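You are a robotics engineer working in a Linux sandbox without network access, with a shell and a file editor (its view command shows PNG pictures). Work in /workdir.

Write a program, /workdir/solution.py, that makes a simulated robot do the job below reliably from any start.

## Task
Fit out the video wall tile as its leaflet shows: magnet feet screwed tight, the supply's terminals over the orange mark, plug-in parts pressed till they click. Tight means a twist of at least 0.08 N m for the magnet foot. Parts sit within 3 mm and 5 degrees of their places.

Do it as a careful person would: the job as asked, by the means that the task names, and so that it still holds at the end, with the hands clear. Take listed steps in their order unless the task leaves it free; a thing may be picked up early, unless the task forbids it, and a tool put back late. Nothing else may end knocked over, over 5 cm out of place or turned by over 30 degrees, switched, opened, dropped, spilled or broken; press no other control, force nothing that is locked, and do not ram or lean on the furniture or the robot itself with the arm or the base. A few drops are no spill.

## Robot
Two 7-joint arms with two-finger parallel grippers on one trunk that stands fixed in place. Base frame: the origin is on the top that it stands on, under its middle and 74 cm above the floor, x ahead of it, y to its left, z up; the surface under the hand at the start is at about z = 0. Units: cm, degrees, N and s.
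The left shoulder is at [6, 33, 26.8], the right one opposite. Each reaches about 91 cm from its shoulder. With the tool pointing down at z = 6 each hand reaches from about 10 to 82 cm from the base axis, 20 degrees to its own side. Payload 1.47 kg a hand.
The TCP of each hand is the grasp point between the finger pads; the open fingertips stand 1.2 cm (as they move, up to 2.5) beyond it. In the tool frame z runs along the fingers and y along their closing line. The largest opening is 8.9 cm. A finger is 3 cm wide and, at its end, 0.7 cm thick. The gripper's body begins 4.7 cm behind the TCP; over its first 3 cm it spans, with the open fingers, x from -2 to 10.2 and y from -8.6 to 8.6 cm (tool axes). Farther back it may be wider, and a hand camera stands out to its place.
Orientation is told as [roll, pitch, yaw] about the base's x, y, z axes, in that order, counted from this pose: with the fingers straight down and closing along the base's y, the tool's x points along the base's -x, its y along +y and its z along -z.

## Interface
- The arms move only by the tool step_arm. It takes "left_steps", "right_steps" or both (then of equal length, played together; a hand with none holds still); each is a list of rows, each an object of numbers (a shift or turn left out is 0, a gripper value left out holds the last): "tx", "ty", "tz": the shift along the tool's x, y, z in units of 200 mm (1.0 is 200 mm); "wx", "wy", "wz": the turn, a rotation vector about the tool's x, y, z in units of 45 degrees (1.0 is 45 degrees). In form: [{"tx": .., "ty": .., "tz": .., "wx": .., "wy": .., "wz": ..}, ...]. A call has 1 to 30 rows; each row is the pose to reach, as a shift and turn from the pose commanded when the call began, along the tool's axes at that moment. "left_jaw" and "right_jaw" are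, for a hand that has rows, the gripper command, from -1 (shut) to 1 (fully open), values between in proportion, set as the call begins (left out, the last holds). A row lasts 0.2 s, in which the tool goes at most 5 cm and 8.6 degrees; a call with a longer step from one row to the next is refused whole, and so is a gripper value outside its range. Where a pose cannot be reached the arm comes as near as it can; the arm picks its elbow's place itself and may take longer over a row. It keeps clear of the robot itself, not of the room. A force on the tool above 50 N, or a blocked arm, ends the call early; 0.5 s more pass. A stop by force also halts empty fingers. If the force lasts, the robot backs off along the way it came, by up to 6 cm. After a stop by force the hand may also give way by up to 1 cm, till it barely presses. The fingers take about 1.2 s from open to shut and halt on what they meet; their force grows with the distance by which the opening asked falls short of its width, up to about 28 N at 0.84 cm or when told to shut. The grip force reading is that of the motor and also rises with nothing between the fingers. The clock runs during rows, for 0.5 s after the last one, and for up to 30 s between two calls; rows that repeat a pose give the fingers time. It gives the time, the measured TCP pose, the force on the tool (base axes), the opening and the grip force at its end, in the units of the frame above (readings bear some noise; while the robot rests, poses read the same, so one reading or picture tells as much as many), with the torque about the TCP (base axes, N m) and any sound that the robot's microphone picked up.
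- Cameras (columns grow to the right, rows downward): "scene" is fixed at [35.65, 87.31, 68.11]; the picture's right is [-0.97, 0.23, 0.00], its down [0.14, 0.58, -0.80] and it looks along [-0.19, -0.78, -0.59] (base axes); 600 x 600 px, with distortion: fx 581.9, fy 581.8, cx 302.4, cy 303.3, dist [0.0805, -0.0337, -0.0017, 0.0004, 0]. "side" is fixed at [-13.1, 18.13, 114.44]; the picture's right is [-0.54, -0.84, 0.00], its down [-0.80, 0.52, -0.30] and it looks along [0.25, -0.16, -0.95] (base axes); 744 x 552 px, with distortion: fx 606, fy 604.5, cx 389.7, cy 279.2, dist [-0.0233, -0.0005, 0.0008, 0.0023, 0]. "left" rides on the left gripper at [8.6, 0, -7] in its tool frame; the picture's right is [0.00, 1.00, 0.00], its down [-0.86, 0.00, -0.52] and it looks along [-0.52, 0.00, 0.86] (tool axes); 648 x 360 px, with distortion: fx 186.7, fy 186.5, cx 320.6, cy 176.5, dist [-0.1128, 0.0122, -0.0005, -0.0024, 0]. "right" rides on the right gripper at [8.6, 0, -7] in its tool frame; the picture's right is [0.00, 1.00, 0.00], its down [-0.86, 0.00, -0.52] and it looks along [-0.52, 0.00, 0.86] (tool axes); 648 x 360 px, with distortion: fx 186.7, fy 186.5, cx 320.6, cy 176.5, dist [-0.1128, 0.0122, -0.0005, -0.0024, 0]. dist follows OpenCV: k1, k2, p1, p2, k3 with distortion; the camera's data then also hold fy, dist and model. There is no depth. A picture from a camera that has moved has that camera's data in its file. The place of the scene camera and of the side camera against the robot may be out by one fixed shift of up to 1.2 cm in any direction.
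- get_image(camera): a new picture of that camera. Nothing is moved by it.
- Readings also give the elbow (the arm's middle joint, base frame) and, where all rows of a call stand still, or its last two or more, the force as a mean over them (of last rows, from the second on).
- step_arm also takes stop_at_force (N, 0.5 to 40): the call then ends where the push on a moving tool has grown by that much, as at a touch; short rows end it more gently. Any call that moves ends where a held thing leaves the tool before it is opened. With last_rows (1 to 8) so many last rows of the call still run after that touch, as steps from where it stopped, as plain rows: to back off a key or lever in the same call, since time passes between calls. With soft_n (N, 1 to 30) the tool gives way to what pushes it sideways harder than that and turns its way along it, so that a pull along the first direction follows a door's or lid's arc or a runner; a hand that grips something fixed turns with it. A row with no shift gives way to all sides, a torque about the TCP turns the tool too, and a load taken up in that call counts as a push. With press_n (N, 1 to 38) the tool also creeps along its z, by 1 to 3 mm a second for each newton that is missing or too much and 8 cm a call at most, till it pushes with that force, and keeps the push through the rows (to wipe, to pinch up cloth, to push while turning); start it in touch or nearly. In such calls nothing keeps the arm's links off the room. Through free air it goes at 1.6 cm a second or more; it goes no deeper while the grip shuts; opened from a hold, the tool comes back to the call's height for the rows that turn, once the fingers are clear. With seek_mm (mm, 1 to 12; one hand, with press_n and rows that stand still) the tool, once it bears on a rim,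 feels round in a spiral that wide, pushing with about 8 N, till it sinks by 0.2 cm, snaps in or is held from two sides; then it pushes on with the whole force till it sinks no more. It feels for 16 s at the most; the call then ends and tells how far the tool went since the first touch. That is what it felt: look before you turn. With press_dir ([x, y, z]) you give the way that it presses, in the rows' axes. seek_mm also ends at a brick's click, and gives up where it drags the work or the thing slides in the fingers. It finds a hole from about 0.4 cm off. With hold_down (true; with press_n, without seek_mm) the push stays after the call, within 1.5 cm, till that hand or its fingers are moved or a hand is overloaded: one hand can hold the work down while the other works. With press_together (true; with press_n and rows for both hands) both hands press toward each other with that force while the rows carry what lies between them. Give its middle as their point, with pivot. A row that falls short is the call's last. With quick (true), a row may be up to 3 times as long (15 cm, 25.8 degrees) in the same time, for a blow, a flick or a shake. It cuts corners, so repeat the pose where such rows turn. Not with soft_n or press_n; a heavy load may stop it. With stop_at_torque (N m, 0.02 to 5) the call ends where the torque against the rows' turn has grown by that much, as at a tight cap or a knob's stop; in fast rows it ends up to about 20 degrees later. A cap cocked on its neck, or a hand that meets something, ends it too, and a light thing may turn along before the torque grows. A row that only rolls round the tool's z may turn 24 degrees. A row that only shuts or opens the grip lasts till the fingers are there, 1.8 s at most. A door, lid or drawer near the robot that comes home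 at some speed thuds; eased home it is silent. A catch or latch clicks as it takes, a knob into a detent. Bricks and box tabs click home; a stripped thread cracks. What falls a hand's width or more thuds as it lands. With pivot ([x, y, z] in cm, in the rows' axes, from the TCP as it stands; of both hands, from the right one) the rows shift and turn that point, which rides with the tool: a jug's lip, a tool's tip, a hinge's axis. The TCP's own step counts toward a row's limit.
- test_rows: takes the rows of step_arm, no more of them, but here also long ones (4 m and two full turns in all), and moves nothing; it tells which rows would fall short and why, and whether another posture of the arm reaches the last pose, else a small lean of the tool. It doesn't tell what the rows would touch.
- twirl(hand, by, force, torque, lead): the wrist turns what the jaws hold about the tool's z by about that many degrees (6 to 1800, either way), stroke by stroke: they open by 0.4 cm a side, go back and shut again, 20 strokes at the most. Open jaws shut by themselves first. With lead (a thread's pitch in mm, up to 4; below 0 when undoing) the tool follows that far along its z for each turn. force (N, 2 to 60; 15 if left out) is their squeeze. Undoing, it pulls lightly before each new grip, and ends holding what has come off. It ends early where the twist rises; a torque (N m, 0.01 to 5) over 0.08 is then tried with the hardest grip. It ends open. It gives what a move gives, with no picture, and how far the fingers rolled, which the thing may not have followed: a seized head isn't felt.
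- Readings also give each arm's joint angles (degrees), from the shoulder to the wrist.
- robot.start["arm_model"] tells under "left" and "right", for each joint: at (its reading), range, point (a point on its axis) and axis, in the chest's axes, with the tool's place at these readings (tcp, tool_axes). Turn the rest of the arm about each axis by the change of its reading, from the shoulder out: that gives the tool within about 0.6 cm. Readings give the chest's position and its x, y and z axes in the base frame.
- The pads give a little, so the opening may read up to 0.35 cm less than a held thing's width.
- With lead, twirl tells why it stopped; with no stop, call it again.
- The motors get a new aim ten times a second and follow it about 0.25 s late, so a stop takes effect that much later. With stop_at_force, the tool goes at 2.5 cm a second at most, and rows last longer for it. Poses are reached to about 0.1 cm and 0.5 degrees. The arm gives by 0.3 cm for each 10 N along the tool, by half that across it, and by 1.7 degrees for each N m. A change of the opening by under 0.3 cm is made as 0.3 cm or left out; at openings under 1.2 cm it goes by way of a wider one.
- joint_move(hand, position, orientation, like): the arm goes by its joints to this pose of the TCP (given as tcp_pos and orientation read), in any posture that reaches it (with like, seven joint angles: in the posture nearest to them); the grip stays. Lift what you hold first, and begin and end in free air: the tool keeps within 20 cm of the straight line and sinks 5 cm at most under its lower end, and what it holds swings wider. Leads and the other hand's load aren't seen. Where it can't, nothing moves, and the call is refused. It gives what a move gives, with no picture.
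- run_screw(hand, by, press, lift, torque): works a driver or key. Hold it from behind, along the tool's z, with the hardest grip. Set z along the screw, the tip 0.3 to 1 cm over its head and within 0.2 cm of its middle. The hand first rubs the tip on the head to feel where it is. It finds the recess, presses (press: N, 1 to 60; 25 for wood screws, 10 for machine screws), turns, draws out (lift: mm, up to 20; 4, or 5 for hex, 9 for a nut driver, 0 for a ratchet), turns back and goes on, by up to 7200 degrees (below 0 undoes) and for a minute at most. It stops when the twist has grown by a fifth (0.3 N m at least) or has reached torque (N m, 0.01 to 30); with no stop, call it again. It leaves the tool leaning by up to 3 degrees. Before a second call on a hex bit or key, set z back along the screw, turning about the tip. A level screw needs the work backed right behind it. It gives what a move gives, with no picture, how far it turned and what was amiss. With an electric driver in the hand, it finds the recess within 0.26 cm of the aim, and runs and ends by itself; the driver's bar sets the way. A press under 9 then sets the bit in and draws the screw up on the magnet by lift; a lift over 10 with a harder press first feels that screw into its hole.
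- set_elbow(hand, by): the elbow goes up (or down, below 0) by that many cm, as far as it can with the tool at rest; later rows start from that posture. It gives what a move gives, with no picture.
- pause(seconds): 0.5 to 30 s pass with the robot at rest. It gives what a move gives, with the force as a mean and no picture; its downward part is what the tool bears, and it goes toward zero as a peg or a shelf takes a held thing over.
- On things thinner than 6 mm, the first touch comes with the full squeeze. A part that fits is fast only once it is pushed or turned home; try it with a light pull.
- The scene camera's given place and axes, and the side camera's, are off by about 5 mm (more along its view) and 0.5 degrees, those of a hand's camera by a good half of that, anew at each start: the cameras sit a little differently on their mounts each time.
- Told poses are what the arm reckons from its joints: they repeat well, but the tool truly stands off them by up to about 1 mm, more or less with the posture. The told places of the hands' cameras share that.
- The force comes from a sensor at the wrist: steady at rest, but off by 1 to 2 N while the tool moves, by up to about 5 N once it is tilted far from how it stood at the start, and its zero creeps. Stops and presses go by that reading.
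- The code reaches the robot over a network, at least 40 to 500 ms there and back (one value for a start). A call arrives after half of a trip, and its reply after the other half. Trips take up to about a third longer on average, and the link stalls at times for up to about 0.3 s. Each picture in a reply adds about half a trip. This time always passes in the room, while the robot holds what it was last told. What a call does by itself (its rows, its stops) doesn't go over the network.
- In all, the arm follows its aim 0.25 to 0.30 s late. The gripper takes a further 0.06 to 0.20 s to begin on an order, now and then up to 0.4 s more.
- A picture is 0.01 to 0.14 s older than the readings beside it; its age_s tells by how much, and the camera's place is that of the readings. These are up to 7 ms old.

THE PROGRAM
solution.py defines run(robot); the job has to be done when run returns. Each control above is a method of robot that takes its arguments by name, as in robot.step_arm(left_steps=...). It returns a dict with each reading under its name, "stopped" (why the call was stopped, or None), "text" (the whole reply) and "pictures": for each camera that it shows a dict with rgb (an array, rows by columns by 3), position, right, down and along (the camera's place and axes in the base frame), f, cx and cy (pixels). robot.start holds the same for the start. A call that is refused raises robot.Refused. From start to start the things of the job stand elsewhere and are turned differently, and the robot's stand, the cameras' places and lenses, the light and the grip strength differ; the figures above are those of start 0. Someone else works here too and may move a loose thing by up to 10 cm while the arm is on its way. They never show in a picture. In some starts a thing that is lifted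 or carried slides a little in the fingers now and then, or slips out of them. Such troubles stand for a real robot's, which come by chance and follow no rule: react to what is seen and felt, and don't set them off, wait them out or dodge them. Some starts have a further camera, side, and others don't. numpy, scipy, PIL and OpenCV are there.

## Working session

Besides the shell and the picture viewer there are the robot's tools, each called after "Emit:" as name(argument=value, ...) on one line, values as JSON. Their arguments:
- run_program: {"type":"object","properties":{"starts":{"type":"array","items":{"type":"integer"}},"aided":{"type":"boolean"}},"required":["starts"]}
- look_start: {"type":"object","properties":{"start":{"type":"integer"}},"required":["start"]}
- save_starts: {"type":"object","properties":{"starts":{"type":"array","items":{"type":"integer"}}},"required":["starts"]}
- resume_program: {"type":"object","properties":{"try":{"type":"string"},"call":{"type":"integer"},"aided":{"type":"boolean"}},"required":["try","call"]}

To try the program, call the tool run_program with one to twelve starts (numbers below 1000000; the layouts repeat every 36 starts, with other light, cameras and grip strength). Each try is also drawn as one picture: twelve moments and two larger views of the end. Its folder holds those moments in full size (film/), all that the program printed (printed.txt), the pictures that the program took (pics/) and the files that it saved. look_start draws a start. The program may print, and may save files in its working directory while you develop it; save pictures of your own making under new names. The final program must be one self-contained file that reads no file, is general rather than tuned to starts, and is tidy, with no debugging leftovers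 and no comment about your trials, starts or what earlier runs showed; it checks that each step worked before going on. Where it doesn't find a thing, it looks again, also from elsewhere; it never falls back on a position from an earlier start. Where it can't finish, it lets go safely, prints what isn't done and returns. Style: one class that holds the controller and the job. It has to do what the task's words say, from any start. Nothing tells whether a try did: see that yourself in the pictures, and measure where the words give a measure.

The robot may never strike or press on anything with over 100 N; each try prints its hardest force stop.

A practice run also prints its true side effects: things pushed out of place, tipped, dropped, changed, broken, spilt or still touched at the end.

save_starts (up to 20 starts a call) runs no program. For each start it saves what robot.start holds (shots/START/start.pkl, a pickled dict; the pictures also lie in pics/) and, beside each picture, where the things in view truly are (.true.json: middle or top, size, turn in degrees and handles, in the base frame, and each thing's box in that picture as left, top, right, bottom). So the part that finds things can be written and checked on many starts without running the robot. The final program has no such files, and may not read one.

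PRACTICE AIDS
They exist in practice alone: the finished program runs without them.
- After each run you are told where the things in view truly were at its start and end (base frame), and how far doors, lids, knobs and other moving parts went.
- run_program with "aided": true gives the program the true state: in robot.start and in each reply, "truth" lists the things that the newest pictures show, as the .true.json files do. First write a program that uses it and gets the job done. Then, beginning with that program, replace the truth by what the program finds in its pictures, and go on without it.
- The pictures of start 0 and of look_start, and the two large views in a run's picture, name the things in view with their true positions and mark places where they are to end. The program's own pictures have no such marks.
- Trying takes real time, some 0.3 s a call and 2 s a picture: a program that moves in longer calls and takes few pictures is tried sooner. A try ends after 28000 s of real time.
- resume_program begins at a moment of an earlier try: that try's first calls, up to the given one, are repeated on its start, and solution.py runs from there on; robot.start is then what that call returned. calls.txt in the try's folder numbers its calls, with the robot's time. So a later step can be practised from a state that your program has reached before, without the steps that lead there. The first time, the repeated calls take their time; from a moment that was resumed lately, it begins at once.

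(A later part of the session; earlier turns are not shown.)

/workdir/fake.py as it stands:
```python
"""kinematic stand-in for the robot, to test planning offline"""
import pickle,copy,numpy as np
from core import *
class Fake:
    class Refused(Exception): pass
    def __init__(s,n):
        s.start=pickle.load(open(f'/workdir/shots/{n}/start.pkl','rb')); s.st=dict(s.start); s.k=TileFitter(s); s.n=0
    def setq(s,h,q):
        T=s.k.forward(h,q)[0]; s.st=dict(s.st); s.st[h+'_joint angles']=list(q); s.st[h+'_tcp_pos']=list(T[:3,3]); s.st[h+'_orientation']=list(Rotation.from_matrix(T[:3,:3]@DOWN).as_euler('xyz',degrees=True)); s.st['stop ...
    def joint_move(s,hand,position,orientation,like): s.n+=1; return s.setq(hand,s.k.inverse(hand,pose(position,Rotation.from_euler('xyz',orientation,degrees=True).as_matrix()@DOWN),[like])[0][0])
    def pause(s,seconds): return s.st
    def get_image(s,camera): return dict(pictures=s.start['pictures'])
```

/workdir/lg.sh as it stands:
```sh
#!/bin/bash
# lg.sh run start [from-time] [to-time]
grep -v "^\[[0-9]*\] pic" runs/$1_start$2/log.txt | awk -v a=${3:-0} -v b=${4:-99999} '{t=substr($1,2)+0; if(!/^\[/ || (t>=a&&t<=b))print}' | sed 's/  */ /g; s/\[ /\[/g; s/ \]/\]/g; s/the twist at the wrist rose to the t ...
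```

```bash
cd /workdir; cat src/a_head.py src/e_class.py src/f_motion.py
```

```text
"""Fits out the video wall tile in the order of its leaflet.

Units are cm, degrees and N. Poses are 4 x 4 matrices in the robot's base frame.
"""
import itertools
from types import SimpleNamespace as Record

import cv2
import numpy as np
from scipy import ndimage
from scipy.sparse import csgraph
from scipy.spatial.transform import Rotation

HANDS = ("right", "left")
OTHER = {"left": "right", "right": "left"}
OPEN = 8.88
DOWN = np.diag([-1.0, 1.0, -1.0])
# How much wider than a part the jaws open, as far as there is room.
PLAY = (1.5, 0.9, 0.36)

# Capsules of the right arm at zero joint angles, from its shoulder: link, two ends, radius.
LINKS = (
    (0, (0, 0, -26.5), (0, 0, -12), 6.1), (1, (0, 0, -8), (0, 0, 0), 4.8), (1, (0, 3, 0), (0, 5, 0), 4.8),
    (2, (0, 9, 0), (0, 9, 9), 4.6), (2, (0, 5, 11), (0, 0, 11), 4.6), (2, (0, 0, 15), (0, 0, 19), 4.6),
    (3, (2, 0, 23), (5.2, 0, 29.3), 4.5), (4, (5.2, -5, 29.3), (5.2, -9, 29.3), 4.5),
    (4, (2.5, -9, 33), (-2.5, -8, 39), 4.2), (4, (-2.5, -3, 39), (-2.5, 0, 40), 4.2),
    (5, (-2.5, 0, 44), (-2.5, 0, 49), 4.1), (5, (-2.5, -3, 53), (-2.5, -6.5, 59), 2.8),
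    (5, (-2.5, -5, 63.5), (-2.5, 1.5, 63.5), 4.0), (6, (-6, 1, 63.5), (-10.1, 0, 63), 4.0),
    (6, (-10.1, 0, 66.5), (-10.1, 0, 70.5), 4.0))
# The robot itself keeps this far from the arms' feet and shoulders.
BERTH = 1.4
# Postures for work near an arm's own foot, with the wrist flipped over. With the elbow low, it has room to twirl.
FLIPS = [(1.1 * swivel, -20, -swivel, 158, 145, -33, 0) for swivel in (50, 70, 92)]
LOW_FLIPS = [(100.0, -58, -77, 160, 112, -66, 0)]
# Spheres of the gripper's body and camera in the tool frame.
HAND_BODY = np.array(
    [(0, y, -7.2, 2.7) for y in (-2.8, 0, 2.8)] + [(0, y, z, 3.7) for y in (-1.8, 1.8) for z in (-11, -14)]
    + [(-4, 0, -10.8, 2.5), (9.2, 0, -8.2, 2.1), (6.6, 0, -10.8, 1.2), (0, 4.6, -17, 1.6), (0, -4.6, -17, 1.6)])
# Spheres of the trunk, and of the plugs at the feet of the arms.
TRUNK = np.array([(0, 0, 2, 5.2), (0, 0, 6, 4.6), (5.2, 1.2, 9.5, 3), (5.2, -1.2, 9.5, 3), (-6, 0, 9, 4.2)]
                 + [(-0.19 * z + 2, 0, z, 2.8) for z in range(12, 92, 4)] + [(-2, y, 2, 3.6) for y in (-34, 32)])


def rot(axis, degrees):
    """Rotation matrix about 'x', 'y', 'z' or a vector."""
    vector = np.eye(3)["xyz".index(axis)] if isinstance(axis, str) else unit(axis)
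    return Rotation.from_rotvec(vector * np.radians(degrees)).as_matrix()


def unit(vector):
    vector = np.asarray(vector, float)
    return vector / np.maximum(np.linalg.norm(vector, axis=-1, keepdims=True), 1e-12)


def pose(place=(0, 0, 0), turn=None):
    matrix = np.eye(4)
    matrix[:3, 3] = place
    if turn is not None:
        matrix[:3, :3] = turn
    return matrix


def flat(x, y, z, yaw):
    return pose((x, y, z), rot("z", yaw))


def axes(x, z):
    """Rotation matrix with the given x and z axes."""
    return np.column_stack([unit(x), np.cross(unit(z), unit(x)), unit(z)])


def inv(matrix):
    return pose(-matrix[:3, 3] @ matrix[:3, :3], matrix[:3, :3].T)


def carry(matrix, points):
    return np.asarray(points, float) @ matrix[:3, :3].T + matrix[:3, 3]


def twist(step):
    """Pose from a shift and a rotation vector in radians."""
    return pose(step[:3], Rotation.from_rotvec(step[3:]).as_matrix())


def gap(first, second):
    """Distance and angle between two poses."""
    cosine = (np.trace(first[:3, :3].T @ second[:3, :3]) - 1) / 2
    return np.linalg.norm(first[:3, 3] - second[:3, 3]), np.degrees(np.arccos(np.clip(cosine, -1, 1)))


def heading(vector):
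    return np.degrees(np.arctan2(vector[1], vector[0]))


def orientation(tool):
    """Roll, pitch and yaw of a tool pose as the robot counts them."""
    turn = tool[:3, :3] @ DOWN
    yaw = heading(turn[:, 0])
    rest = rot("z", -yaw) @ turn
    return [float(angle) for angle in (heading(rest[1, 1:] * (1, -1)), heading(rest[::2, 0] * (1, -1)), yaw)]


def tip_depth(width):
    """How far the fingertips stand beyond the TCP at an opening."""
    return 2.54 - 0.0235 * (width - 1.5) ** 2


def finger_spheres(width):
    tip, inner = tip_depth(width), width / 2
    one = [(x, inner + 0.35, tip - 0.3, 0.36) for x in np.linspace(-1.2, 1.2, 6)]
    one += [(x, inner + 0.62, tip - z, 0.68) for x in (-0.95, 0, 0.95) for z in (1.35, 2.3, 3.3)]
    one += [(x, inner + 0.8, tip - 4.7, 0.95) for x in (-0.6, 0.6)]
    one += [(0, inner + 2.4, tip - 5.8, 1.2), (0, min(inner + 4.2, 7.6), tip - 7.4, 1.2)]
    return np.vstack([one, np.array(one) * (1, -1, 1, 1)])


def block(frame, low, high):
    """An obstacle: the box between two corners of a frame."""
    low, high = np.array(low, float), np.array(high, float)
    return inv(frame @ pose((low + high) / 2)), np.abs(high - low) / 2


def box_distances(points, blocks):
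    """Signed distance of each point to the nearest block."""
    flat_points = points.reshape(-1, 3)
    nearest = np.full(len(flat_points), 99.0)
    for to_box, half in blocks:
        beyond = np.abs(carry(to_box, flat_points)) - half
        inside = np.minimum(np.maximum(np.maximum(beyond[:, 0], beyond[:, 1]), beyond[:, 2]), 0)
        np.maximum(beyond, 0, out=beyond)
        np.minimum(nearest, np.sqrt(np.einsum("ij,ij->i", beyond, beyond)) + inside, out=nearest)
    return nearest.reshape(points.shape[:-1])


def shortest(length, clear, tries):
    """The shortest chain from node 0 to node 1 whose legs are all clear, or None."""
    checked = set()
    for _ in range(tries):
        cost, before = csgraph.dijkstra(length, indices=0, return_predecessors=True)
        if np.isinf(cost[1]):
            break
        chain = [1]
        while chain[-1]:
            chain.append(before[chain[-1]])
        for leg in zip(chain[1:], chain):
            if leg not in checked and not clear(*leg):
                length[leg] = length[leg[::-1]] = np.inf
                break
            checked.add(leg)
        else:
            return chain[-2::-1]
    return None


def sphere_gaps(centres, radii, others, other_radii):
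    """Smallest gap between two sets of spheres, for each of n postures."""
    square = ((centres ** 2).sum(-1)[..., None] + (others ** 2).sum(-1)[..., None, :]
              - 2 * centres @ np.swapaxes(others, -1, -2))
    return (np.sqrt(np.maximum(square, 0)) - radii[:, None] - other_radii).min(axis=(-1, -2))



class Setback(Exception):
    """A step did not work."""


class TileFitter:
    """Finds the tile and its parts with the hand cameras and fits them one after the other."""

    def __init__(self, robot):
        self.robot = robot
        self.state = robot.start
        self.random = np.random.default_rng(0)
        self.arms = {hand: self.read_arm(hand) for hand in HANDS}
        self.homes = {hand: self.home_postures(hand) for hand in HANDS}
        self.cameras = {hand: self.read_camera(hand) for hand in HANDS}
        self.held = dict.fromkeys(HANDS)
        self.failed = {hand: [] for hand in HANDS}
        self.tile = self.leaflet = None
        self.holders, self.loose, self.fitted, self.album = [], [], [], []
        self.upset, self.phantoms, self.misses = [], [], []
        self.slipped_at, self.setbacks, self.searches = None, 0, 0
        self.sounds, self.unloaded = "", np.zeros(3)

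    def log(self, *words):
        print(f"[{self.state['time']:.0f} s]", *words)

    # ------------------------------------------------------------------ kinematics

    def read_arm(self, hand):
        """The arm's joint axes and spheres, turned back to zero joint angles."""
        model = self.state["arm_model"][hand]
        frame = pose(self.state["chest position"], np.array(self.state["chest axes"]).T)
        directions, points = [], []
        for axis, point, angle in zip(model["axis"], model["point"], model["at"]):
            directions.append(frame[:3, :3] @ unit(axis))
            points.append(carry(frame, point))
            frame = frame @ pose(point) @ pose(turn=rot(axis, -angle)) @ pose(-np.array(point))
        tool = frame @ pose(model["tcp"], Rotation.from_matrix(np.array(model["tool_axes"]).T).as_matrix())
        mirror = np.array([1, 1 if hand == "right" else -1, 1])
        balls = np.array([(*(points[0] + centre * mirror), radius, link) for link, first, last, radius in LINKS
                          for centre in np.linspace(first, last, 2 + int(np.linalg.norm(np.subtract(first, last)) / 6))])
        cross = np.array([np.cross(np.eye(3), axis) for axis in directions])
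        return Record(axes=np.array(directions), points=np.array(points), tool=tool, cross=cross,
                      limits=np.array(model["range"]), balls=balls[:, :4], links=balls[:, 4].astype(int))

    def link_frames(self, hand, joints):
        arm = self.arms[hand]
        angles = np.radians(np.atleast_2d(joints))[..., None, None]
        steps = np.zeros(angles.shape[:2] + (4, 4))
        steps[..., :3, :3] = np.eye(3) + np.sin(angles) * arm.cross + (1 - np.cos(angles)) * (arm.cross @ arm.cross)
        steps[..., :3, 3] = arm.points - (steps[..., :3, :3] @ arm.points[..., None])[..., 0]
        steps[..., 3, 3] = 1
        frames = np.tile(np.eye(4), (len(steps), 8, 1, 1))
        for joint in range(7):
            frames[:, joint + 1] = frames[:, joint] @ steps[:, joint]
        return frames

    def forward(self, hand, joints):
        return self.link_frames(hand, joints)[:, 7] @ self.arms[hand].tool

    def inverse(self, hand, goals, joints, swivel=1.0):
        """Joint angles for tool poses, from seeds; also tells which were reached within the joints' ranges."""
        arm = self.arms[hand]
        goals = np.broadcast_to(goals, (len(joints), 4, 4))
        joints, missed = np.array(joints, float), np.ones(len(joints))
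        mobility = np.array([1, 1, swivel, 1, 1, 1, 1])
        busy = np.arange(len(joints))
        for _ in range(30):
            frames = self.link_frames(hand, joints[busy])
            tool = frames[:, 7] @ arm.tool
            turn = goals[busy, :3, :3] @ tool[:, :3, :3].transpose(0, 2, 1)
            error = np.c_[(goals[busy, :3, 3] - tool[:, :3, 3]) / 30, Rotation.from_matrix(turn).as_rotvec()]
            missed[busy] = np.linalg.norm(error, axis=1)
            direction = (frames[:, :7, :3, :3] @ arm.axes[..., None])[..., 0]
            point = (frames[:, :7, :3, :3] @ arm.points[..., None])[..., 0] + frames[:, :7, :3, 3]
            lever = np.cross(direction, tool[:, None, :3, 3] - point) / 30
            jacobian = np.concatenate([lever, direction], 2) * mobility[:, None]
            error *= np.minimum(1, 0.6 / np.maximum(missed[busy], 1e-9))[:, None]
            square = jacobian.transpose(0, 2, 1) @ jacobian + 0.002 * np.eye(6)
            joints[busy] += np.degrees((jacobian @ np.linalg.solve(square, error[..., None]))[..., 0]) * mobility
            joints[busy, :6] = np.clip(joints[busy, :6], arm.limits[:6, 0] + 4, arm.limits[:6, 1] - 4)
            busy = busy[missed[busy] > 1e-3]
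            if not len(busy):
                break
        joints[:, 6] = (joints[:, 6] + 180) % 360 - 180
        return joints, (missed < 3e-3) & (np.abs(joints[:, 6]) < arm.limits[6, 1] - 12)

    def postures(self, hand, goals, flips=FLIPS):
        """Elbow-up joint angles for tool poses, and which are in reach. Near the arm's own foot the wrist flips over."""
        arm, goals = self.arms[hand], np.reshape(goals, (-1, 4, 4))
        sense = np.sign(arm.axes[0, 2])

        def solve(seeds, targets):
            rolled = self.forward(hand, seeds)[:, :3, :3].transpose(0, 2, 1) @ targets[:, :3, :3]
            seeds[:, 6] = sense * heading((rolled[:, 0, 0] + rolled[:, 1, 1], rolled[:, 1, 0] - rolled[:, 0, 1]))
            found, reached = self.inverse(hand, targets, seeds, 0.12)
            return found, np.where(reached, self.strain(found), np.inf)

        wrist = goals[:, :3, 3] - 24.7 * goals[:, :3, 2] - arm.points[0]
        bearing, reach, still = sense * heading(wrist.T), np.hypot(wrist[:, 0], wrist[:, 1]), np.zeros(len(goals))
        joints, strain = solve(np.c_[bearing, np.interp(reach, (20, 70), (-45, 50)), still,
                                     np.interp(reach, (20, 70), (165, 60)), still, still + 65, still], goals)
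        for flip in flips:
            near = np.flatnonzero((reach < 26) & (strain > 2))
            if len(near):
                seeds = np.tile(flip, (len(near), 1))
                seeds[:, 0] += bearing[near]
                flipped, other = solve(seeds, goals[near])
                better = other < strain[near]
                joints[near[better]], strain[near[better]] = flipped[better], other[better]
        return joints, np.isfinite(strain)

    def home_postures(self, hand):
        """Where an arm waits: high and out to its own side, or turned to the back to leave all the room."""
        arm = self.arms[hand]
        homes = self.postures(hand, [pose(arm.points[0] + (reach, 0, 12), rot("z", 180) @ DOWN) for reach in (34, 42)])[0]
        homes[:, 0] = np.sign(arm.axes[0, 2] * arm.points[0, 1]) * np.array([60, 157])
        return homes

    def strain(self, joints):
        """How awkward postures are: near a joint's end, stretched out, or with a straight or flipped wrist."""
        joints = np.abs(np.atleast_2d(joints))
        return (np.maximum(joints[:, 6] - 125, 0) / 35 + np.maximum(joints[:, 3] - 160, 0) / 10
                + np.interp(joints[:, 3], (25, 42, 55), (5, 0.65, 0)) + np.maximum(30 - joints[:, 5], 0) / 15
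                + joints[:, 2] / 90 + np.clip(joints[:, 4] - 90, 0, 40) / 40 + np.maximum(joints[:, 4] - 150, 0) / 15)

    def failures_near(self, hand, joints):
        """For each posture, how often a step has failed in one like it; less so if the hand was rolled another way."""
        near = [np.abs(joints - failed) < 9 for failed in self.failed[hand]]
        return sum(0.7 * alike.all(-1) + 0.3 * alike[..., :6].all(-1) for alike in near)

    # ------------------------------------------------------------------ clearance

    def hand_spheres(self, hand, width=None):
        """Spheres in the tool frame of the gripper at an opening, or else of it as it is and of what it holds."""
        balls = [finger_spheres(self.width(hand) if width is None else width), HAND_BODY + (0, 0, 0, 0.4)]
        part = self.held[hand] if width is None else None
        if part is not None:
            own = part.kind.balls
            balls.append(np.c_[carry(part.in_hand, own[:, :3]), own[:, 3]])
        return np.vstack(balls)

    def arm_spheres(self, hand, joints, width=None):
        """Centres, radii and link numbers of all spheres of an arm; the hand counts as link 7."""
        arm, own = self.arms[hand], self.hand_spheres(hand, width)
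        points = np.vstack([arm.balls[:, :3], carry(arm.tool, own[:, :3])])
        links = np.r_[arm.links, [7] * len(own)]
        frames = self.link_frames(hand, joints)[:, links]
        centres = (frames[..., :3, :3] @ points[..., None])[..., 0] + frames[..., :3, 3]
        return centres, np.r_[arm.balls[:, 3], own[:, 3]], links
< truncated lines 312-321 >
...ints, width)
        outer, inner = links >= 5, links <= 2
        return np.minimum(
            self.arm_clearance(hand, joints, self.joints(OTHER[hand]) if other is None else other, width),
            sphere_gaps(centres[:, outer], radii[outer], centres[:, inner], radii[inner] + BERTH * (links[inner] == 0)))

    def best_clearance(self, hand, joints, width):
        """Gap between an arm and itself and the other arm once that has made way."""
        return self.robot_clearance(hand, joints, width, self.homes[OTHER[hand]][1])

    def room_clearance(self, hand, joints, blocks, width=None):
        """Gap between an arm and some blocks and the trunk."""
        centres, radii, links = self.arm_spheres(hand, joints, width)
        moving = links >= 3
        return np.minimum((box_distances(centres[:, moving], blocks) - (radii + (links < 7))[moving]).min(axis=1),
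                          sphere_gaps(centres[:, links >= 2], radii[links >= 2], TRUNK[:, :3], TRUNK[:, 3]))

    def clearance(self, hand, joints, blocks, width=None, other=None):
        return np.minimum(self.room_clearance(hand, joints, blocks, width),
                          self.robot_clearance(hand, joints, width, other))

    def room(self):
        """The wall behind the leaflet, the leaflet and the neighbour's work."""
        if self.tile is None:
            return [block(np.eye(4), (42, -200, 0), (200, 200, 27)), block(np.eye(4), (62, -200, 0), (200, 200, 200))]
        return [block(self.tile, (36.3, -200, 0), (200, 200, 200)),
                block(self.leaflet @ LEAFLET_LEAN, (-0.2, -21.2, 0), (0.6, 21.2, 30.8)),
                block(self.leaflet, (10, -17, 0), (20, 17, 17)), block(self.tile, (-10.9, 45.8, 0), (0, 57, 1.2)),
                block(self.tile, (-8, 49.5, 0), (8.5, 57, 3.5)), block(self.tile, (-25, 57.5, 0), (40, 200, 13)),
                block(self.tile, (14, 57.5, 0), (40, 200, 27))]

    def obstacles(self, table=3.0, tile=5.5):
        """What a travelling arm keeps away from, with the table and the tile taken to be so high."""
        blocks = self.room() + [block(np.eye(4), (-200, -200, -50), (200, 200, table))]
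        return blocks + ([] if self.tile is None else [block(self.tile, (-13.8, -13.8, 0), (13.8, 13.8, tile))])

    # ------------------------------------------------------------------ moving

    def joints(self, hand):
        return np.array(self.state[hand + "_joint angles"], float)

    def tool(self, hand):
        turn = Rotation.from_euler("xyz", self.state[hand + "_orientation"], degrees=True).as_matrix()
        return pose(self.state[hand + "_tcp_pos"], turn @ DOWN)

    def width(self, hand):
        return float(self.state[hand + "_width"])

    def force(self, hand):
        return np.array(self.state[hand + "_wrist_force"], float)

    def call(self, name, **arguments):
        self.state = getattr(self.robot, name)(**arguments)
        self.sounds += str(self.state.get("heard", ""))
        for hand, part in self.held.items():
            if part and (self.width(hand) < max(0.6 * part.width - 0.1, part.asked + 0.1)
                         or f"({hand} hand): the held thing left" in (self.state["stopped"] or "")):
                self.held[hand], self.slipped_at = None, self.tool(hand)[:3, 3]
                self.upset.append(part.kind.name)
                # It may still dangle from the fingertips, and must not be carried off.
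                self.set_jaws(hand, part.width + PLAY[2])
                raise Setback("it slipped out of the fingers")
        return self.state

    def rows(self, hand, goal, speed, turn_speed=7.5):
        """Rows of a straight move from the measured pose; speeds are per row."""
        step = inv(self.tool(hand)) @ goal
        shift, turn = step[:3, 3], Rotation.from_matrix(step[:3, :3]).as_rotvec(degrees=True)
        count = int(np.clip(np.ceil(max(np.linalg.norm(shift) / speed, np.linalg.norm(turn) / turn_speed)), 1, 28))
        values = np.r_[shift / 20, turn / 45]
        return [dict(zip(("tx", "ty", "tz", "wx", "wy", "wz"), map(float, values * row / count)))
                for row in range(1, count + 1)]

    def glide(self, hand, goal, speed=3.0, opening=None, **options):
        """A straight move; tells whether the tool arrived."""
        options[hand + "_steps"] = self.rows(hand, goal, speed)
        if opening is not None:
            options[hand + "_jaw"] = float(np.clip(2 * opening / OPEN - 1, -1, 1))
        stopped = self.call("step_arm", **options)["stopped"]
        distance, angle = gap(self.tool(hand), goal)
        return not stopped and distance < 0.3 and angle < 2

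    def can_glide(self, hand, *goals):
        steps = [self.rows(hand, goal, np.inf, np.inf)[-1] for goal in goals]
        return "fall short" not in self.robot.test_rows(**{hand + "_steps": steps})["text"]

    def set_jaws(self, hand, opening):
        self.call("step_arm", **{hand + "_steps": [{}], hand + "_jaw": float(np.clip(2 * opening / OPEN - 1, -1, 1))})

    def route(self, hand, start, goal, spread):
        """Postures to pass through on straight lines in joint space, or None."""
        blocks = self.obstacles()
        ends = self.clearance(hand, np.array([start, goal]), blocks)

        def clear(first, second):
            line = np.linspace(first, second, 3 + int(np.abs((second - first) * (1, 1, .5, .7, .4, .4, .2)).max() / 2.5))
            line = line[1:-1]
            tools = self.forward(hand, np.vstack([line, start, goal]))
            away = [np.linalg.norm(tools[:-2, :3, 3] - end[:3, 3], axis=1) for end in tools[-2:]]
            need = np.minimum.reduce([np.full(len(line), 2.2), ends[0] - 0.5 + 0.15 * away[0],
                                      ends[1] - 0.5 + 0.15 * away[1]])
            return (all((self.clearance(hand, line[first_row::4], blocks) >= need[first_row::4]).all()
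                        for first_row in range(min(4, len(line)))) and (tools[:-2, 2, 2] < 0.3).all())

        if not self.held[hand] and clear(start, goal):
            return [goal]
        seeds = np.linspace(start, goal, 5)
        straight = self.forward(hand, seeds)
        straight[:, :3, 3] = np.linspace(straight[0, :3, 3], straight[-1, :3, 3], 5)
        lifted, reached = self.inverse(hand, np.vstack([pose((0, 0, up)) @ straight for up in (2, 6, 14)]), np.vstack([seeds] * 3))
        share = self.random.uniform(-0.15, 1.15, (300 * spread, 1))
        extra = start + share * (goal - start) + self.random.normal(size=(len(share), 7)) * (22, 18, 6, 18, 12, 16, 50) * spread
        limits = self.arms[hand].limits
        nodes = np.vstack([lifted[reached], self.homes[hand], np.clip(extra, limits[:, 0] + 12, limits[:, 1] - 8)])
        nodes = nodes[self.clearance(hand, nodes, blocks) > 2.2][:60 * spread]
        nodes = np.vstack([start, goal, nodes])
        length = np.linalg.norm((nodes[:, None] - nodes) * (1, 1, 1, 1, .6, .6, .3), axis=2) + 25
        if self.held[hand]:
            heights = self.forward(hand, (nodes[:, None] + nodes).reshape(-1, 7) / 2)[:, 2, 3].reshape(length.shape)
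            length += 15 * np.maximum(np.maximum(heights, heights.diagonal()) - 16, 0)
        chain = shortest(length, lambda first, second: clear(nodes[first], nodes[second]), 400 * spread)
        return chain and list(nodes[chain])

    def low_road(self, hand, path):
        """A path brought down to just over what lies below, so that a part that slips does not fall far."""
        line = path[:1]
        for node in path[1:]:
            length = max(gap(*self.forward(hand, [line[-1], node]))[0] / 6, np.abs(node - line[-1]).max() / 45)
            line += list(np.linspace(line[-1], node, 5 + 4 * int(length))[1:])
        tools, sinking = self.forward(hand, line), np.abs(np.array(line)[:, 5]) > 20
        outlines = [carry(thing.place, thing.body.corners) for thing in self.holders + self.fitted + self.loose]
        blocks = self.obstacles(0, 2.3) + [block(pose((0, 0, -1.1)), points.min(0), points.max(0)) for points in outlines]
        while sinking.any():
            joints, reached = self.inverse(hand, pose((0, 0, -0.5)) @ tools[sinking], np.array(line)[sinking])
            sinking[sinking] = reached & (self.clearance(hand, joints, blocks) > 2)
            tools[sinking, 2, 3] -= 0.5
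        tools[:, 2, 3] = ndimage.maximum_filter(tools[:, 2, 3], 9)
        joints, reached = self.inverse(hand, tools, line)
        safe = self.clearance(hand, joints, blocks) > np.minimum(self.clearance(hand, line, blocks), 2) - 0.5
        return ((reached & safe).all() and self.follow(hand, joints[::4], path[-1], blocks)
                or self.follow(hand, path[:-1], path[-1], blocks) or path)

    def follow(self, hand, road, goal, blocks):
        """The postures in which a held part goes along a road to a goal, or None.

        A foot is carried aslant, so that it falls on its side if it slips and does not come down on its stud.
        """
        part, stages = self.held[hand], [[node] for node in road]
        for stage in stages if part.kind.joint == "screwed" else ():
            options, reached = self.leanings(hand, stage[0], LEANS)
            stage += list(options[reached & (self.elbow_room(hand, options, blocks) > 1.5)])
        nodes = np.vstack([self.joints(hand), goal, *stages])
        number = np.r_[0, len(road) - 1, np.repeat(range(len(road)), [len(stage) for stage in stages])]
        apart = np.abs(number[:, None] - number)
        effort = np.abs((nodes[:, None] - nodes) * (1, 1, 1, 1, .6, .6, .3)).max(2) + 12 + 20 * apart
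        first, second = np.nonzero((apart < 2) & (effort < 100))
        upright = (self.forward(hand, (nodes[first] + nodes[second]) / 2) @ part.in_hand)[:, 2, 2]
        length = np.where(apart < 2, 9 * effort, np.inf)
        length[first, second] = effort[first, second] * np.interp(upright, (0.55, 0.75, 1), (1, 4, 5))

        def clear(*leg):
            gaps = self.clearance(hand, np.linspace(*nodes[list(leg)], 2 + int(effort[leg] / 6)), blocks)
            return gaps.min() > min(gaps[0], gaps[-1], 2) - 0.8

        chain = shortest(length + 12 * self.strain(nodes), clear, 80)
        self.note("road", len(road), chain and np.degrees(np.arccos((self.forward(hand, nodes[chain]) @ part.in_hand)[:, 2, 2].clip(-1, 1))).round(), chain and (self.forward(hand, nodes[chain]) @ part.in_hand)[:, 2, 3].round(), (self.forward(hand, road) @ part.in_hand)[:, 2, 3].round()) if part.kind.joint == "screwed" else None
        return chain and list(nodes[chain])

    def leanings(self, hand, joints, directions):
        """Postures that turn the axis of a held foot along some directions, the higher the more it leans."""
        in_hand = self.held[hand].in_hand
        place = self.forward(hand, joints)[0] @ in_hand
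        leans = np.arccos(np.clip([place[2, 2], *directions[:, 2]], -1, 1))
        turns = [rot(np.cross(place[:3, 2], axis), np.degrees(np.arccos(min(place[:3, 2] @ axis, 1)))) for axis in directions]
        tools = [pose(place[:3, 3] + 1.9 * (lean - leans[0]) * Z, turn @ place[:3, :3]) for lean, turn in zip(leans[1:], turns)]
        options, reached = self.inverse(hand, tools @ inv(in_hand), [joints] * len(tools))
        return options, reached & (np.abs(options - joints).max(1) < 110)

    def elbow_room(self, hand, joints, blocks):
        """The clearance of some postures, counting a wider berth round the robot."""
        return np.minimum(self.room_clearance(hand, joints, blocks), self.robot_clearance(hand, joints) - 2.5)

    def hop(self, hand, first, second, goal=None):
        """Goes by the joints, in halves where the tool would swing wide.

        A short stretch that the robot refuses is tried as a straight move.
        """
        line, span = self.forward(hand, np.linspace(first, second, 9)), np.abs(second - first).max()
        places, halfway, goal = line[:, :3, 3], (first + second) / 2, line[-1] if goal is None else goal
        swing = np.linalg.norm(places - np.linspace(places[0], places[-1], 9), axis=1).max()
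        if swing < 12 and places[:, 2].min() > places[[0, -1], 2].min() - 3:
            try:
                self.call("joint_move", hand=hand, position=goal[:3, 3].tolist(), orientation=orientation(goal),
                          like=second.tolist())
            except self.robot.Refused:
                self.note("refused", hand, goal[:3, 3], first, span)
                if span >= 20:
                    return self.hop(hand, first, halfway) and self.hop(hand, halfway, second, goal)
                if not self.can_glide(hand, goal):
                    return False
                self.glide(hand, goal, 2)
            return not self.state["stopped"] and gap(self.tool(hand), goal)[0] < 1
        return self.hop(hand, first, halfway) and self.hop(hand, halfway, second, goal)

    def travel(self, hand, joints, goal=None):
        """Takes an arm to a posture through free air; tells whether it got there."""
        start, part = self.joints(hand), self.held[hand]
        if part and part.kind.joint == "screwed" and part.in_hand[2, 2] < -0.9:
            # The way is planned for the foot upright; it is leant over along that way afterwards.
            upright, reached = self.leanings(hand, start, Z[None])
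            start = upright[0] if reached[0] and self.elbow_room(hand, upright, self.room())[0] > 0 else start
        if part and self.forward(hand, start)[0, 2, 2] < -0.65:
            start = self.inverse(hand, self.forward(hand, start) @ LOW_HOVER, [start])[0][0]
        path = self.route(hand, start, joints, 1) or self.route(hand, start, joints, 2)
        if path and part:
            path = self.low_road(hand, [start] + path)
        if path and all(self.hop(hand, self.joints(hand), node, goal if node is path[-1] else None) for node in path):
            return True
        self.note("no travel", hand, bool(path), joints)
        self.failed[hand].append(joints)
        return False

    def waits_at(self, hand):
        """The home posture that an arm is in, if any."""
        return [home for home in self.homes[hand] if np.abs(self.joints(hand) - home).max() < 14]

    def send_home(self, hand, home):
        return np.abs(self.joints(hand) - home).max() < 14 or self.travel(hand, home)

    def go(self, hand, joints, goal=None, home=None):
        """Travels once the other arm has made way; if that one is shut in, this one makes way first."""
        other = OTHER[hand]
        lower = self.inverse(hand, self.forward(hand, joints) @ inv(HOVER), [joints])[0]
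        homes = self.waits_at(other) + list(self.homes[other]) if home is None else [home]
        home = max(homes, key=lambda home: min(self.arm_clearance(hand, np.vstack([joints, lower]), home).min(), 5))
        return ((self.send_home(other, home) or self.send_home(hand, self.homes[hand][0]) and self.send_home(other, home))
                and self.travel(hand, joints, goal))
```

```bash
cd /workdir; cat src/j_hand.py src/l_job.py
```

```text
    # ------------------------------------------------------------------ handling

    def reach(self, way, place):
        """Brings a hand to where it waits before it comes down on a place."""
        goal = place @ way.pose
        if not self.go(way.hand, way.joints, goal @ (LOW_HOVER if self.held[way.hand] else HOVER)):
            raise Setback("there is no free way for the arm")
        if not self.can_glide(way.hand, goal @ pose((0, 0, -3)), goal):
            self.failed[way.hand].append(way.joints)
            raise Setback("the arm cannot come down there")

    def grasp(self, hand, part, grasp, in_hand, anyhow=False):
        """Closes in on a part, stopping at a touch, and shuts the fingers on it. anyhow: another hold will do too."""
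        start, goal, opening = self.tool(hand), part.place @ inv(in_hand), self.width(hand)
        self.failed[hand].append(self.joints(hand))
        self.glide(hand, goal @ pose((0, 0, max((inv(goal) @ start)[2, 3], -4.5))))
        if self.glide(hand, goal, 0.35, stop_at_force=5):
            self.set_jaws(hand, 0)
            as_meant = abs(self.width(hand) - grasp.width + 0.05) < min(0.3, 0.5 * grasp.width)
            if as_meant or anyhow and 0.7 < self.width(hand) < opening - 0.3:
                self.upset += [] if as_meant else [part.kind.name]
                self.loose = [thing for thing in self.loose if thing is not part]
                short = (inv(self.tool(hand)) @ goal)[:3, 3] * (1, 0, 1)
                self.held[hand], part.in_hand, part.width = part, pose(short) @ in_hand, self.width(hand)
                part.centred, part.asked = grasp.use == "fit", 0
                self.failed[hand].pop()
                if part.kind.joint == "screwed" and part.width > 1.7:
                    # Fingers that shut all the way would pinch a slipping foot by its rim and shoot it off.
                    part.asked = part.width - 0.35
                    self.set_jaws(hand, part.asked)
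                return
            self.note("width", self.width(hand))
            self.set_jaws(hand, opening)
        self.note("stuck", (inv(goal) @ self.tool(hand))[:3, 3], gap(goal, self.tool(hand))[1], self.force(hand), self.width(hand), self.state["stopped"])
        self.glide(hand, start)
        self.upset.append(part.kind.name)
        self.misses.append(goal)
        raise Setback("the fingers did not get hold of it")

    def let_go(self, hand, place, opening):
        """Leaves the held part at a place and draws the hand back."""
        part, self.held[hand] = self.held[hand], None
        part.place, part.like, part.traced = place, 2, True
        self.loose.append(part)
        self.set_jaws(hand, opening)
        self.glide(hand, self.tool(hand) @ HOVER, 1.5)

    def tip_foot(self, hand):
        """Leans a foot over as it leaves the table, as far as there is room; gives the tool's pose."""
        blocks = self.obstacles(0, 0) + self.surroundings(self.tool(hand)[:3, 3], self.held[hand])
        options, reached = self.leanings(hand, self.joints(hand), LEANS)
        room = np.minimum.accumulate((reached * self.elbow_room(hand, options, blocks)).reshape(3, -1)).ravel()
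        cost = 15 * LEANS[:, 2] + self.strain(options) + np.abs(options - self.joints(hand)).max(1) / 40
        if room.max() > 0.2:
            best = np.where(room > 0.2, cost, np.inf).argmin()
            now, then = self.forward(hand, [self.joints(hand), options[best]])
            self.glide(hand, self.tool(hand) @ inv(now) @ then, 0.4, stop_at_force=9)
        self.note("tipped", np.degrees(np.arccos((self.tool(hand) @ self.held[hand].in_hand)[2, 2].clip(-1, 1))), self.state["stopped"])
        return self.tool(hand)

    def lift(self, hand):
        """Raises the held part gently, once it is out from under the leaflet; leaves it where it is if it is caught."""
        part, start = self.held[hand], self.tool(hand)
        corners = carry(inv(self.leaflet) @ start @ part.in_hand, part.body.points)
        behind = corners[(corners[:, 0] > -0.5) & (corners[:, 0] > corners[:, 2] / 2 - 0.8), 1]
        if len(behind) and np.abs(behind).min() < 22.5:
            start = pose(self.leaflet[:3, 1] * np.sign(behind[0]) * (23 - np.abs(behind).min()) + (0, 0, 0.15)) @ start
            self.glide(hand, start, 0.2, stop_at_force=5)
        place = start @ part.in_hand
        if part.kind.joint == "screwed" and place[2, 3] < 2 and place[2, 2] > 0.9:
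            start = self.tip_foot(hand)
        raised = pose((0, 0, 1.3)) @ start
        self.glide(hand, raised, 0.2, stop_at_force=8)
        if self.state["stopped"] and start[2, 3] < 9:
            self.failed[hand].append(self.joints(hand))
            self.upset.append(part.kind.name)
            self.let_go(hand, start @ part.in_hand, part.width + PLAY[2])
            raise Setback("it is caught")
        self.glide(hand, raised @ pose((0, 0, -2)), 0.5, stop_at_force=12)

    def take(self, part, way, anyhow):
        """Makes sure from right above that a part is still there, and lifts it."""
        hand = way.hand
        self.set_jaws(hand, way.opening)
        self.reach(way, part.place)
        view = self.see(hand)
        place, support = align(part.body, part.place, [view], (0.3, 0.3, 0, 0, 0, 4 if part.rest.period else 0))
        like = likeness(view, part.body, place, self.ground_things())
        self.note("take", hand, way.grasp.use, way.grasp.width, way.opening, gap(place, part.place), like, support, way.cost)
        if max(like, support - 0.15) < 0.45 - 0.04 * self.setbacks:
            self.upset.append(part.kind.name)
            raise Setback("it is no longer where it was")
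        part.place = place
        self.grasp(hand, part, way.grasp, inv(way.pose), anyhow)
        self.lift(hand)

    def ways_down(self, hand, place):
        """The ways to bring a held part to a place."""
        part = self.held[hand]
        return self.approaches(part, place, [Record(width=part.width, cost=0, pose=inv(part.in_hand))], [hand])

    def put_down(self, hand, first=()):
        """Lays a held part on the open table, in one of some poses if that can be done."""
        part = self.held[hand]
        # A foot is not stood on its thin stud alone, but aslant on stud and rim.
        aslant = part.kind.joint == "screwed" and part.rest.pose[2, 2] > 0.5
        if aslant:
            part.rest, first = part.kind.fallen[1], ()
            self.upset.append(part.kind.name)
        for place in itertools.chain(first, self.free_places(part)):
            place = pose(0.3 * aslant * Z) @ place
            for way in self.ways_down(hand, place)[:1]:
                self.reach(way, place)
                self.glide(hand, pose((0, 0, 2)) @ place @ way.pose)
                self.glide(hand, pose((0, 0, -0.6)) @ place @ way.pose, 0.15, stop_at_force=3)
                return self.let_go(hand, self.tool(hand) @ inv(way.pose), way.opening)
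        raise Setback("there is no room to put it down")

    def shove(self, part):
        """Pushes or drags a part that cannot be taken to where it has more room."""
        options = self.shoves(part)
        if not options:
            raise Setback("the fingers have no room to take it or to push it")
        way, shift = options[0].way, options[0].shift
        hand, start = way.hand, options[0].place @ way.pose
        self.note("shove", hand, way.grasp.use, shift, options[0].cost, start[:3, 2])
        self.set_jaws(hand, 0)
        self.reach(way, options[0].place)
        self.failed[hand].append(way.joints)
        self.misses.append(start)
        self.upset.append(part.kind.name)
        self.phantoms.append((part.kind, middle(part)))
        self.glide(hand, start @ pose((0, 0, -3)))
        dragging = way.grasp.use == "drag"
        if -0.6 < self.touch(hand, start, 1.4, -0.8 * dragging)[2] < 0.35:
            part.like, part.traced, self.sounds = 2, True, ""
            if dragging:
                self.push(hand, 4, self.tool(hand)[2, 3] - 0.3)
            elif self.state["stopped"]:
                self.nudge(hand, 0.15 * Z)
            start = self.tool(hand)
            self.glide(hand, pose(shift) @ start, 0.3, stop_at_force=8)
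            part.place = pose((self.tool(hand) - start)[:3, 3] * (1, 1, 0)) @ part.place
            self.glide(hand, pose((0, 0, 0.4) - 0.3 * unit(shift)) @ self.tool(hand))
        else:
            part.like, part.traced = 0.4 * part.score, False
        self.note("shoved", (self.tool(hand) - start)[:3, 3])
        self.glide(hand, self.tool(hand) @ HOVER, 1.5)

    def hand_over(self, giver, fit):
        """Passes a part to the other hand, which takes it by its top."""
        part, taker = self.held[giver], OTHER[giver]
        self.set_jaws(taker, fit.grasp.width + PLAY[0])
        for option in self.meeting(giver, fit):
            take = option.give @ option.take
            if (self.go(giver, option.giving, option.give) and self.travel(taker, option.taking, take @ STAND_OFF[0])
                    and self.can_glide(taker, take @ STAND_OFF[1], take)):
                break
        else:
            raise Setback("the hands cannot meet")
        views = [self.see(taker)]
        self.glide(taker, take @ STAND_OFF[1])
        views.append(self.see(taker))
        expected = self.tool(giver) @ part.in_hand
        part.place = align(part.kind.body, expected, views, (0.3, 0.3, 0.3, 0, 5, 0), self.tool(giver)[:3, :3],
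                           (8, 5, 3, 2, 1.5))[0]
        self.note("meet", gap(part.place, expected), (inv(self.tool(giver)) @ part.place)[:3, 3] - part.in_hand[:3, 3], option.cost, option.give[:3, 3])
        taken = Record(**{**vars(part), "rest": part.kind.rests[0], "body": part.kind.body})
        self.grasp(taker, taken, fit.grasp, inv(option.take) @ part.in_hand)
        self.held[giver] = None
        self.set_jaws(giver, part.width + PLAY[1])
        self.glide(giver, self.tool(giver) @ pose((0, 0, -9)), 1.5)

    # ------------------------------------------------------------------ the job

    def free_seats(self, made):
        return [seat for seat in made.seats if all(thing.seat is not seat for thing in self.fitted)]

    def tick_off(self, part, seat):
        part.seat, self.setbacks, self.searches, self.failed = seat, 0, 0, {hand: [] for hand in HANDS}
        self.fitted, self.misses = self.fitted + [part], []
        self.loose = [thing for thing in self.loose if thing is not part and self.free_seats(thing.kind)]
        self.log(part.kind.name, "fitted")

    def move_aside(self, thing):
        """Lays a part down on the open table."""
        part = self.examine(thing)
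        plan = self.plan(part, aside=True)
        if plan is None:
            raise Setback(f"the {part.kind.name} cannot be moved aside")
        self.take(part, plan.way, True)
        self.put_down(plan.way.hand, [plan.relay])

    def free_tight_spot(self, made):
        """Moves a part that would be hard to get at once the earlier ones stand on the tile; tells if there was one."""
        earlier = itertools.takewhile(lambda other: other is not made, PARTS)
        besides = [Record(body=other.body, place=self.tile @ seat) for other in earlier for seat in other.seats]
        for thing in self.loose:
            if thing.kind is made and np.abs(carry(inv(self.tile), middle(thing))).max() < 26:
                now, later = (min((way.cost for way in self.approaches(thing, thing.place, made.grasps, HANDS, more)),
                                  default=99) for more in ([], besides))
                if later > now + 3:
                    self.note("tight", now, later)
                    self.move_aside(thing)
                    return True
        return False

    def make_room(self, part):
        """Leaves a part that cannot be taken till last, moves a neighbour away, or else pushes it into the open."""
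        near = [thing for thing in self.others(part) if thing.kind.joint != "screwed"
                and box_distances(carry(part.place, part.body.points), blocks_of([thing])).min() < 3]
        if self.setbacks < len(self.free_seats(part.kind)) - 1 and self.on_bench(middle(part)[None])[0]:
            part.like = 0.52
        elif near and self.setbacks % 3 < 2:
            self.move_aside(near[self.setbacks % len(near)])
        else:
            self.shove(part)
        raise Setback("the fingers had no room to take it")

    def look_for(self, made):
        """Searches the table for a part: by what has changed, and every other time afresh from new places."""
        near, self.slipped_at = self.slipped_at, None
        self.searches = self.searches + 1 if near is None else 1
        self.upset.append(made.name)
        if self.searches % 2:
            self.trace(made, self.tile[:3, 3] if near is None else near)
        else:
            self.survey(SPOTS + self.random.uniform(-7, 7, (len(SPOTS), 2)), made)
        raise Setback("it had to be searched for")

    def advance(self, made):
        """Fits a part of a kind to one of its free seats, or else does what has to come first."""
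        found = [thing for thing in self.loose if thing.kind is made and thing.like > 0]
        if self.slipped_at is not None or not found or self.setbacks % 6 == 5:
            return self.look_for(made)
        part = self.examine(max(found, key=lambda thing: thing.like))
        for seat, turn in itertools.product(self.free_seats(made), made.turns):
            distance, angle = gap(part.place, self.tile @ seat @ turn)
            if distance < 0.9 and angle < 15:
                part.place, self.sounds = self.tile @ seat, ""
                self.secure(part, seat)
                return self.tick_off(part, seat)
        plan, rest = self.plan(part), part.rest
        if plan is None or self.setbacks % 6 == 4 and plan.way.cost > 6:
            return self.make_room(part)
        self.take(part, plan.way, plan.relay is not None)
        if plan.relay is not None:
            return self.put_down(plan.way.hand, [plan.relay])
        if plan.fit.hand != plan.way.hand:
            self.hand_over(plan.way.hand, plan.fit)
            if made.body.radius > 3.5 and any(rest is fallen for fallen in made.fallen):
                return self.put_down(plan.fit.hand)
        self.install(plan.fit.hand)

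    def back_off(self, hand):
        """Draws a hand back from what it is near."""
        back = self.tool(hand) @ pose((0, 0, -5))
        now, then = self.clearance(hand, np.vstack([self.joints(hand), self.inverse(hand, back, [self.joints(hand)])[0]]),
                                   self.obstacles())
        if self.held[hand] and back[2, 2] < -0.65 and now < 1.5:
            self.lift(hand)
        elif now < min(1.5, then):
            self.glide(hand, back, 0.5, stop_at_force=12)
        self.sidestep(hand)

    def sidestep(self, hand):
        """Moves a hand level and away from the robot, where it is so near that its travels may be refused."""
        shifts = [np.zeros(3)] + [rot("z", yaw) @ (4 * X) for yaw in range(0, 360, 30)]
        tools = np.array([pose(shift) @ self.tool(hand) for shift in shifts])
        joints, reached = self.inverse(hand, tools, [self.joints(hand)] * len(tools))
        own = self.robot_clearance(hand, joints)
        room = self.room_clearance(hand, joints, self.obstacles(0, 3.6) + blocks_of(self.holders + self.fitted + self.loose))
        gain = np.where(reached & (room > min(room[0], 1) - 0.1), own - own[0], 0)
        if own[0] < 4 and gain.max() > 1:
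            self.note("sidestep", hand, own[0], gain.max())
            self.glide(hand, tools[gain.argmax()], 0.5, stop_at_force=8)

    def recover(self):
        """Frees the hands, and lays down what they hold."""
        for hand in sorted(HANDS, key=lambda hand: bool(self.held[hand])):
            self.back_off(hand)
        for hand in HANDS:
            if self.held[hand]:
                self.put_down(hand)

    def persist(self, step, made, done, tries):
        """Repeats a step for a kind of part till it is done, and begins anew after each setback."""
        self.setbacks = 0
        for _ in range(2 * tries * len(made.seats)):
            try:
                self.recover()
                if done(step(made)):
                    return True
            except (Setback, self.robot.Refused) as setback:
                self.log(f"{made.name}: {setback}")
                self.setbacks += 1
            if self.setbacks >= tries:
                break
        return False

    def withdraw(self):
        """Leaves the hands empty and clear of the work."""
        for _ in range(3):
            try:
                self.recover()
                break
            except (Setback, self.robot.Refused) as setback:
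                self.log(setback)
        for hand in HANDS:
            if self.held[hand]:
                self.glide(hand, pose((0, 0, -14)) @ self.tool(hand), 0.5, stop_at_force=4)
                self.let_go(hand, self.tool(hand), self.width(hand) + PLAY[0])
            self.go(hand, self.homes[hand][0])

    def run(self):
        try:
            self.find_tile()
            self.survey(SPOTS)
            self.calibrate_both()
            for made in PARTS:
                self.persist(self.free_tight_spot, made, lambda moved: not moved, 4)
            for made in PARTS:
                if not self.persist(self.advance, made, lambda _: not self.free_seats(made), 30):
                    raise Setback(f"gave up on the {made.name}")
        except (Setback, self.robot.Refused) as setback:
            self.log(setback)
        self.withdraw()
        missing = [f"{made.name} ({len(self.free_seats(made))})" for made in PARTS if self.free_seats(made)]
        self.log("not fitted: " + ", ".join(missing) if missing else "the tile is fitted out")


def run(robot):
    TileFitter(robot).run()
```

```bash
cd /workdir; ./lg.sh 072 165 1050 1700 | cut -c1-230 | head -120; cat st.py
```

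```text
[1054] TRUE left [0.04 -0. -0.05] tilt 1 0.36
[1054] in hand [0.08 0.01] -1.45 0.5 0.49
[1061] rim -0.09
[1067] probe [0. 0.] [0.07 -0.01] 0.36 0.36
[1074] push [-3.6 1.8 26.4] snap 0.14 [-0.02 0.] 8
[1075] at [-0.06 0.04 -0.02]
[1079] hub board fitted
[1079] -- receiving card
[1096] measured 0 [16.4 -34.28 0.76] [1.59 1.59 0.86] 0.0
[1108] receiving card: the arm cannot come down there
[1108] sidestep left 2.2 3.91
[1111] -- receiving card
[1124] measured 0 [16.4 -34.27 0.75] [1.58 1.57 0.85] 0.0
[1136] receiving card: the arm cannot come down there
[1136] sidestep left 3.52 3.9
[1139] -- receiving card
[1152] measured 0 [16.39 -34.26 0.72] [1.59 1.58 0.77] 0.0
[1164] receiving card: the arm cannot come down there
[1164] -- receiving card
[1179] measured 0 [16.4 -34.29 0.76] [1.53 1.25 0.68] 0.0
[1198] receiving card: the arm cannot come down there
[1198] -- receiving card
[1212] measured 0 [16.42 -34.3 0.77] [1.38 1.1 0.56] 0.0
[1212] shove left push [-7. -12.12 0.] -14.12 [0. 0. -1.]
[1260] > step_arm l stop_at_force=8 tcp [18.95 -31.31 2.8] F [-0.1 0.3 0.4] mean None M [-0.07 -0.01 0.] w 0.0 | {'left hand out of reach, approached as far as the arm ca
[1261] shoved [-0.83 -1.46 0.37]
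[1262] > step_arm l tcp [19.09 -31.05 7.29] F [0. 0.3 0.] mean None M [-0.07 -0.01 0.] w 0.0 | {'left hand out of reach, approached as far as the arm can': 'row 3 (row 3:
[1262] receiving card: the fingers had no room to take it
[1262] sidestep right 3.04 1.4
[1269] sidestep left 0.69 3.73
[1271] -- receiving card
[1370] traced [15.3 -35.6 0.8 1.14] [19.8 -33.1 0.8 0.67]
[1370] receiving card: it had to be searched for
[1370] -- receiving card
[1381] measured 0 [15.73 -35.58 0.77] [1.38 1.12 0.61] 0.0
[1408] receiving card: the arm cannot come down there
[1408] sidestep left 1.95 3.3
[1410] -- receiving card
[1427] measured 0 [15.69 -35.52 0.76] [1.64 1.63 0.87] 0.0
[1450] receiving card: the arm cannot come down there
[1450] sidestep right 2.81 3.93
[1452] -- receiving card
[1471] measured 0 [20.25 -33.63 0.77] [0.44 0.25 0.23] 0.0
[1471] receiving card: it is not where it was thought to be
[1471] sidestep left 3.23 3.94
[1477] -- receiving card
[1488] measured 0 [15.69 -35.52 0.76] [1.62 1.61 0.87] 0.0
[1509] receiving card: the arm cannot come down there
[1509] -- receiving card
[1524] measured 0 [15.74 -35.58 0.76] [1.39 1.11 0.61] 0.0
[1524] shove left push [-6. -10.39 0.] -14.56 [-0.19 -0.32 -0.93]
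[1572] > step_arm l stop_at_force=8 tcp [17.52 -32.55 2.99] F [-0.1 1. -0.4] mean None M [-0.17 0.02 0.03] w 0.0 | {'left hand out of reach, approached as far as the arm 
[1573] shoved [-1.36 -2.28 0.43]
[1574] receiving card: the fingers had no room to take it
[1574] sidestep left 2.71 3.99
[1577] -- receiving card
[1628] receiving card: it had to be searched for
[1628] -- receiving card
[1660] measured 0 [15.36 -36.41 0.77] [1.38 1.1 0.86] 0.0
[1683] receiving card: the arm cannot come down there
[1683] sidestep left 3.49 3.95
[1685] -- receiving card
from vt import *
from fake import Fake
import io
REG=[o for k in PARTS+HOLDERS for o in [k,k.body,*k.rests,*k.fallen,*[r.body for r in k.rests+k.fallen],*k.seats,*(k.grasps if k is not PARTS[0] else [None]*(len(k.grasps)-4*15))]]
def state(run,start,t):
    k=TileFitter(Fake(start%36)); L=pickle.load(open(f'/workdir/runs/{run}_start{start}/states.pkl','rb')); t,tag,b=min(L,key=lambda e:abs(e[0]-t))
    U=pickle.Unpickler(io.BytesIO(b)); U.persistent_load=lambda i:REG[i-1]; d=U.load(); d.pop('cameras'); vars(k).update(d); k.note=print; return k
```

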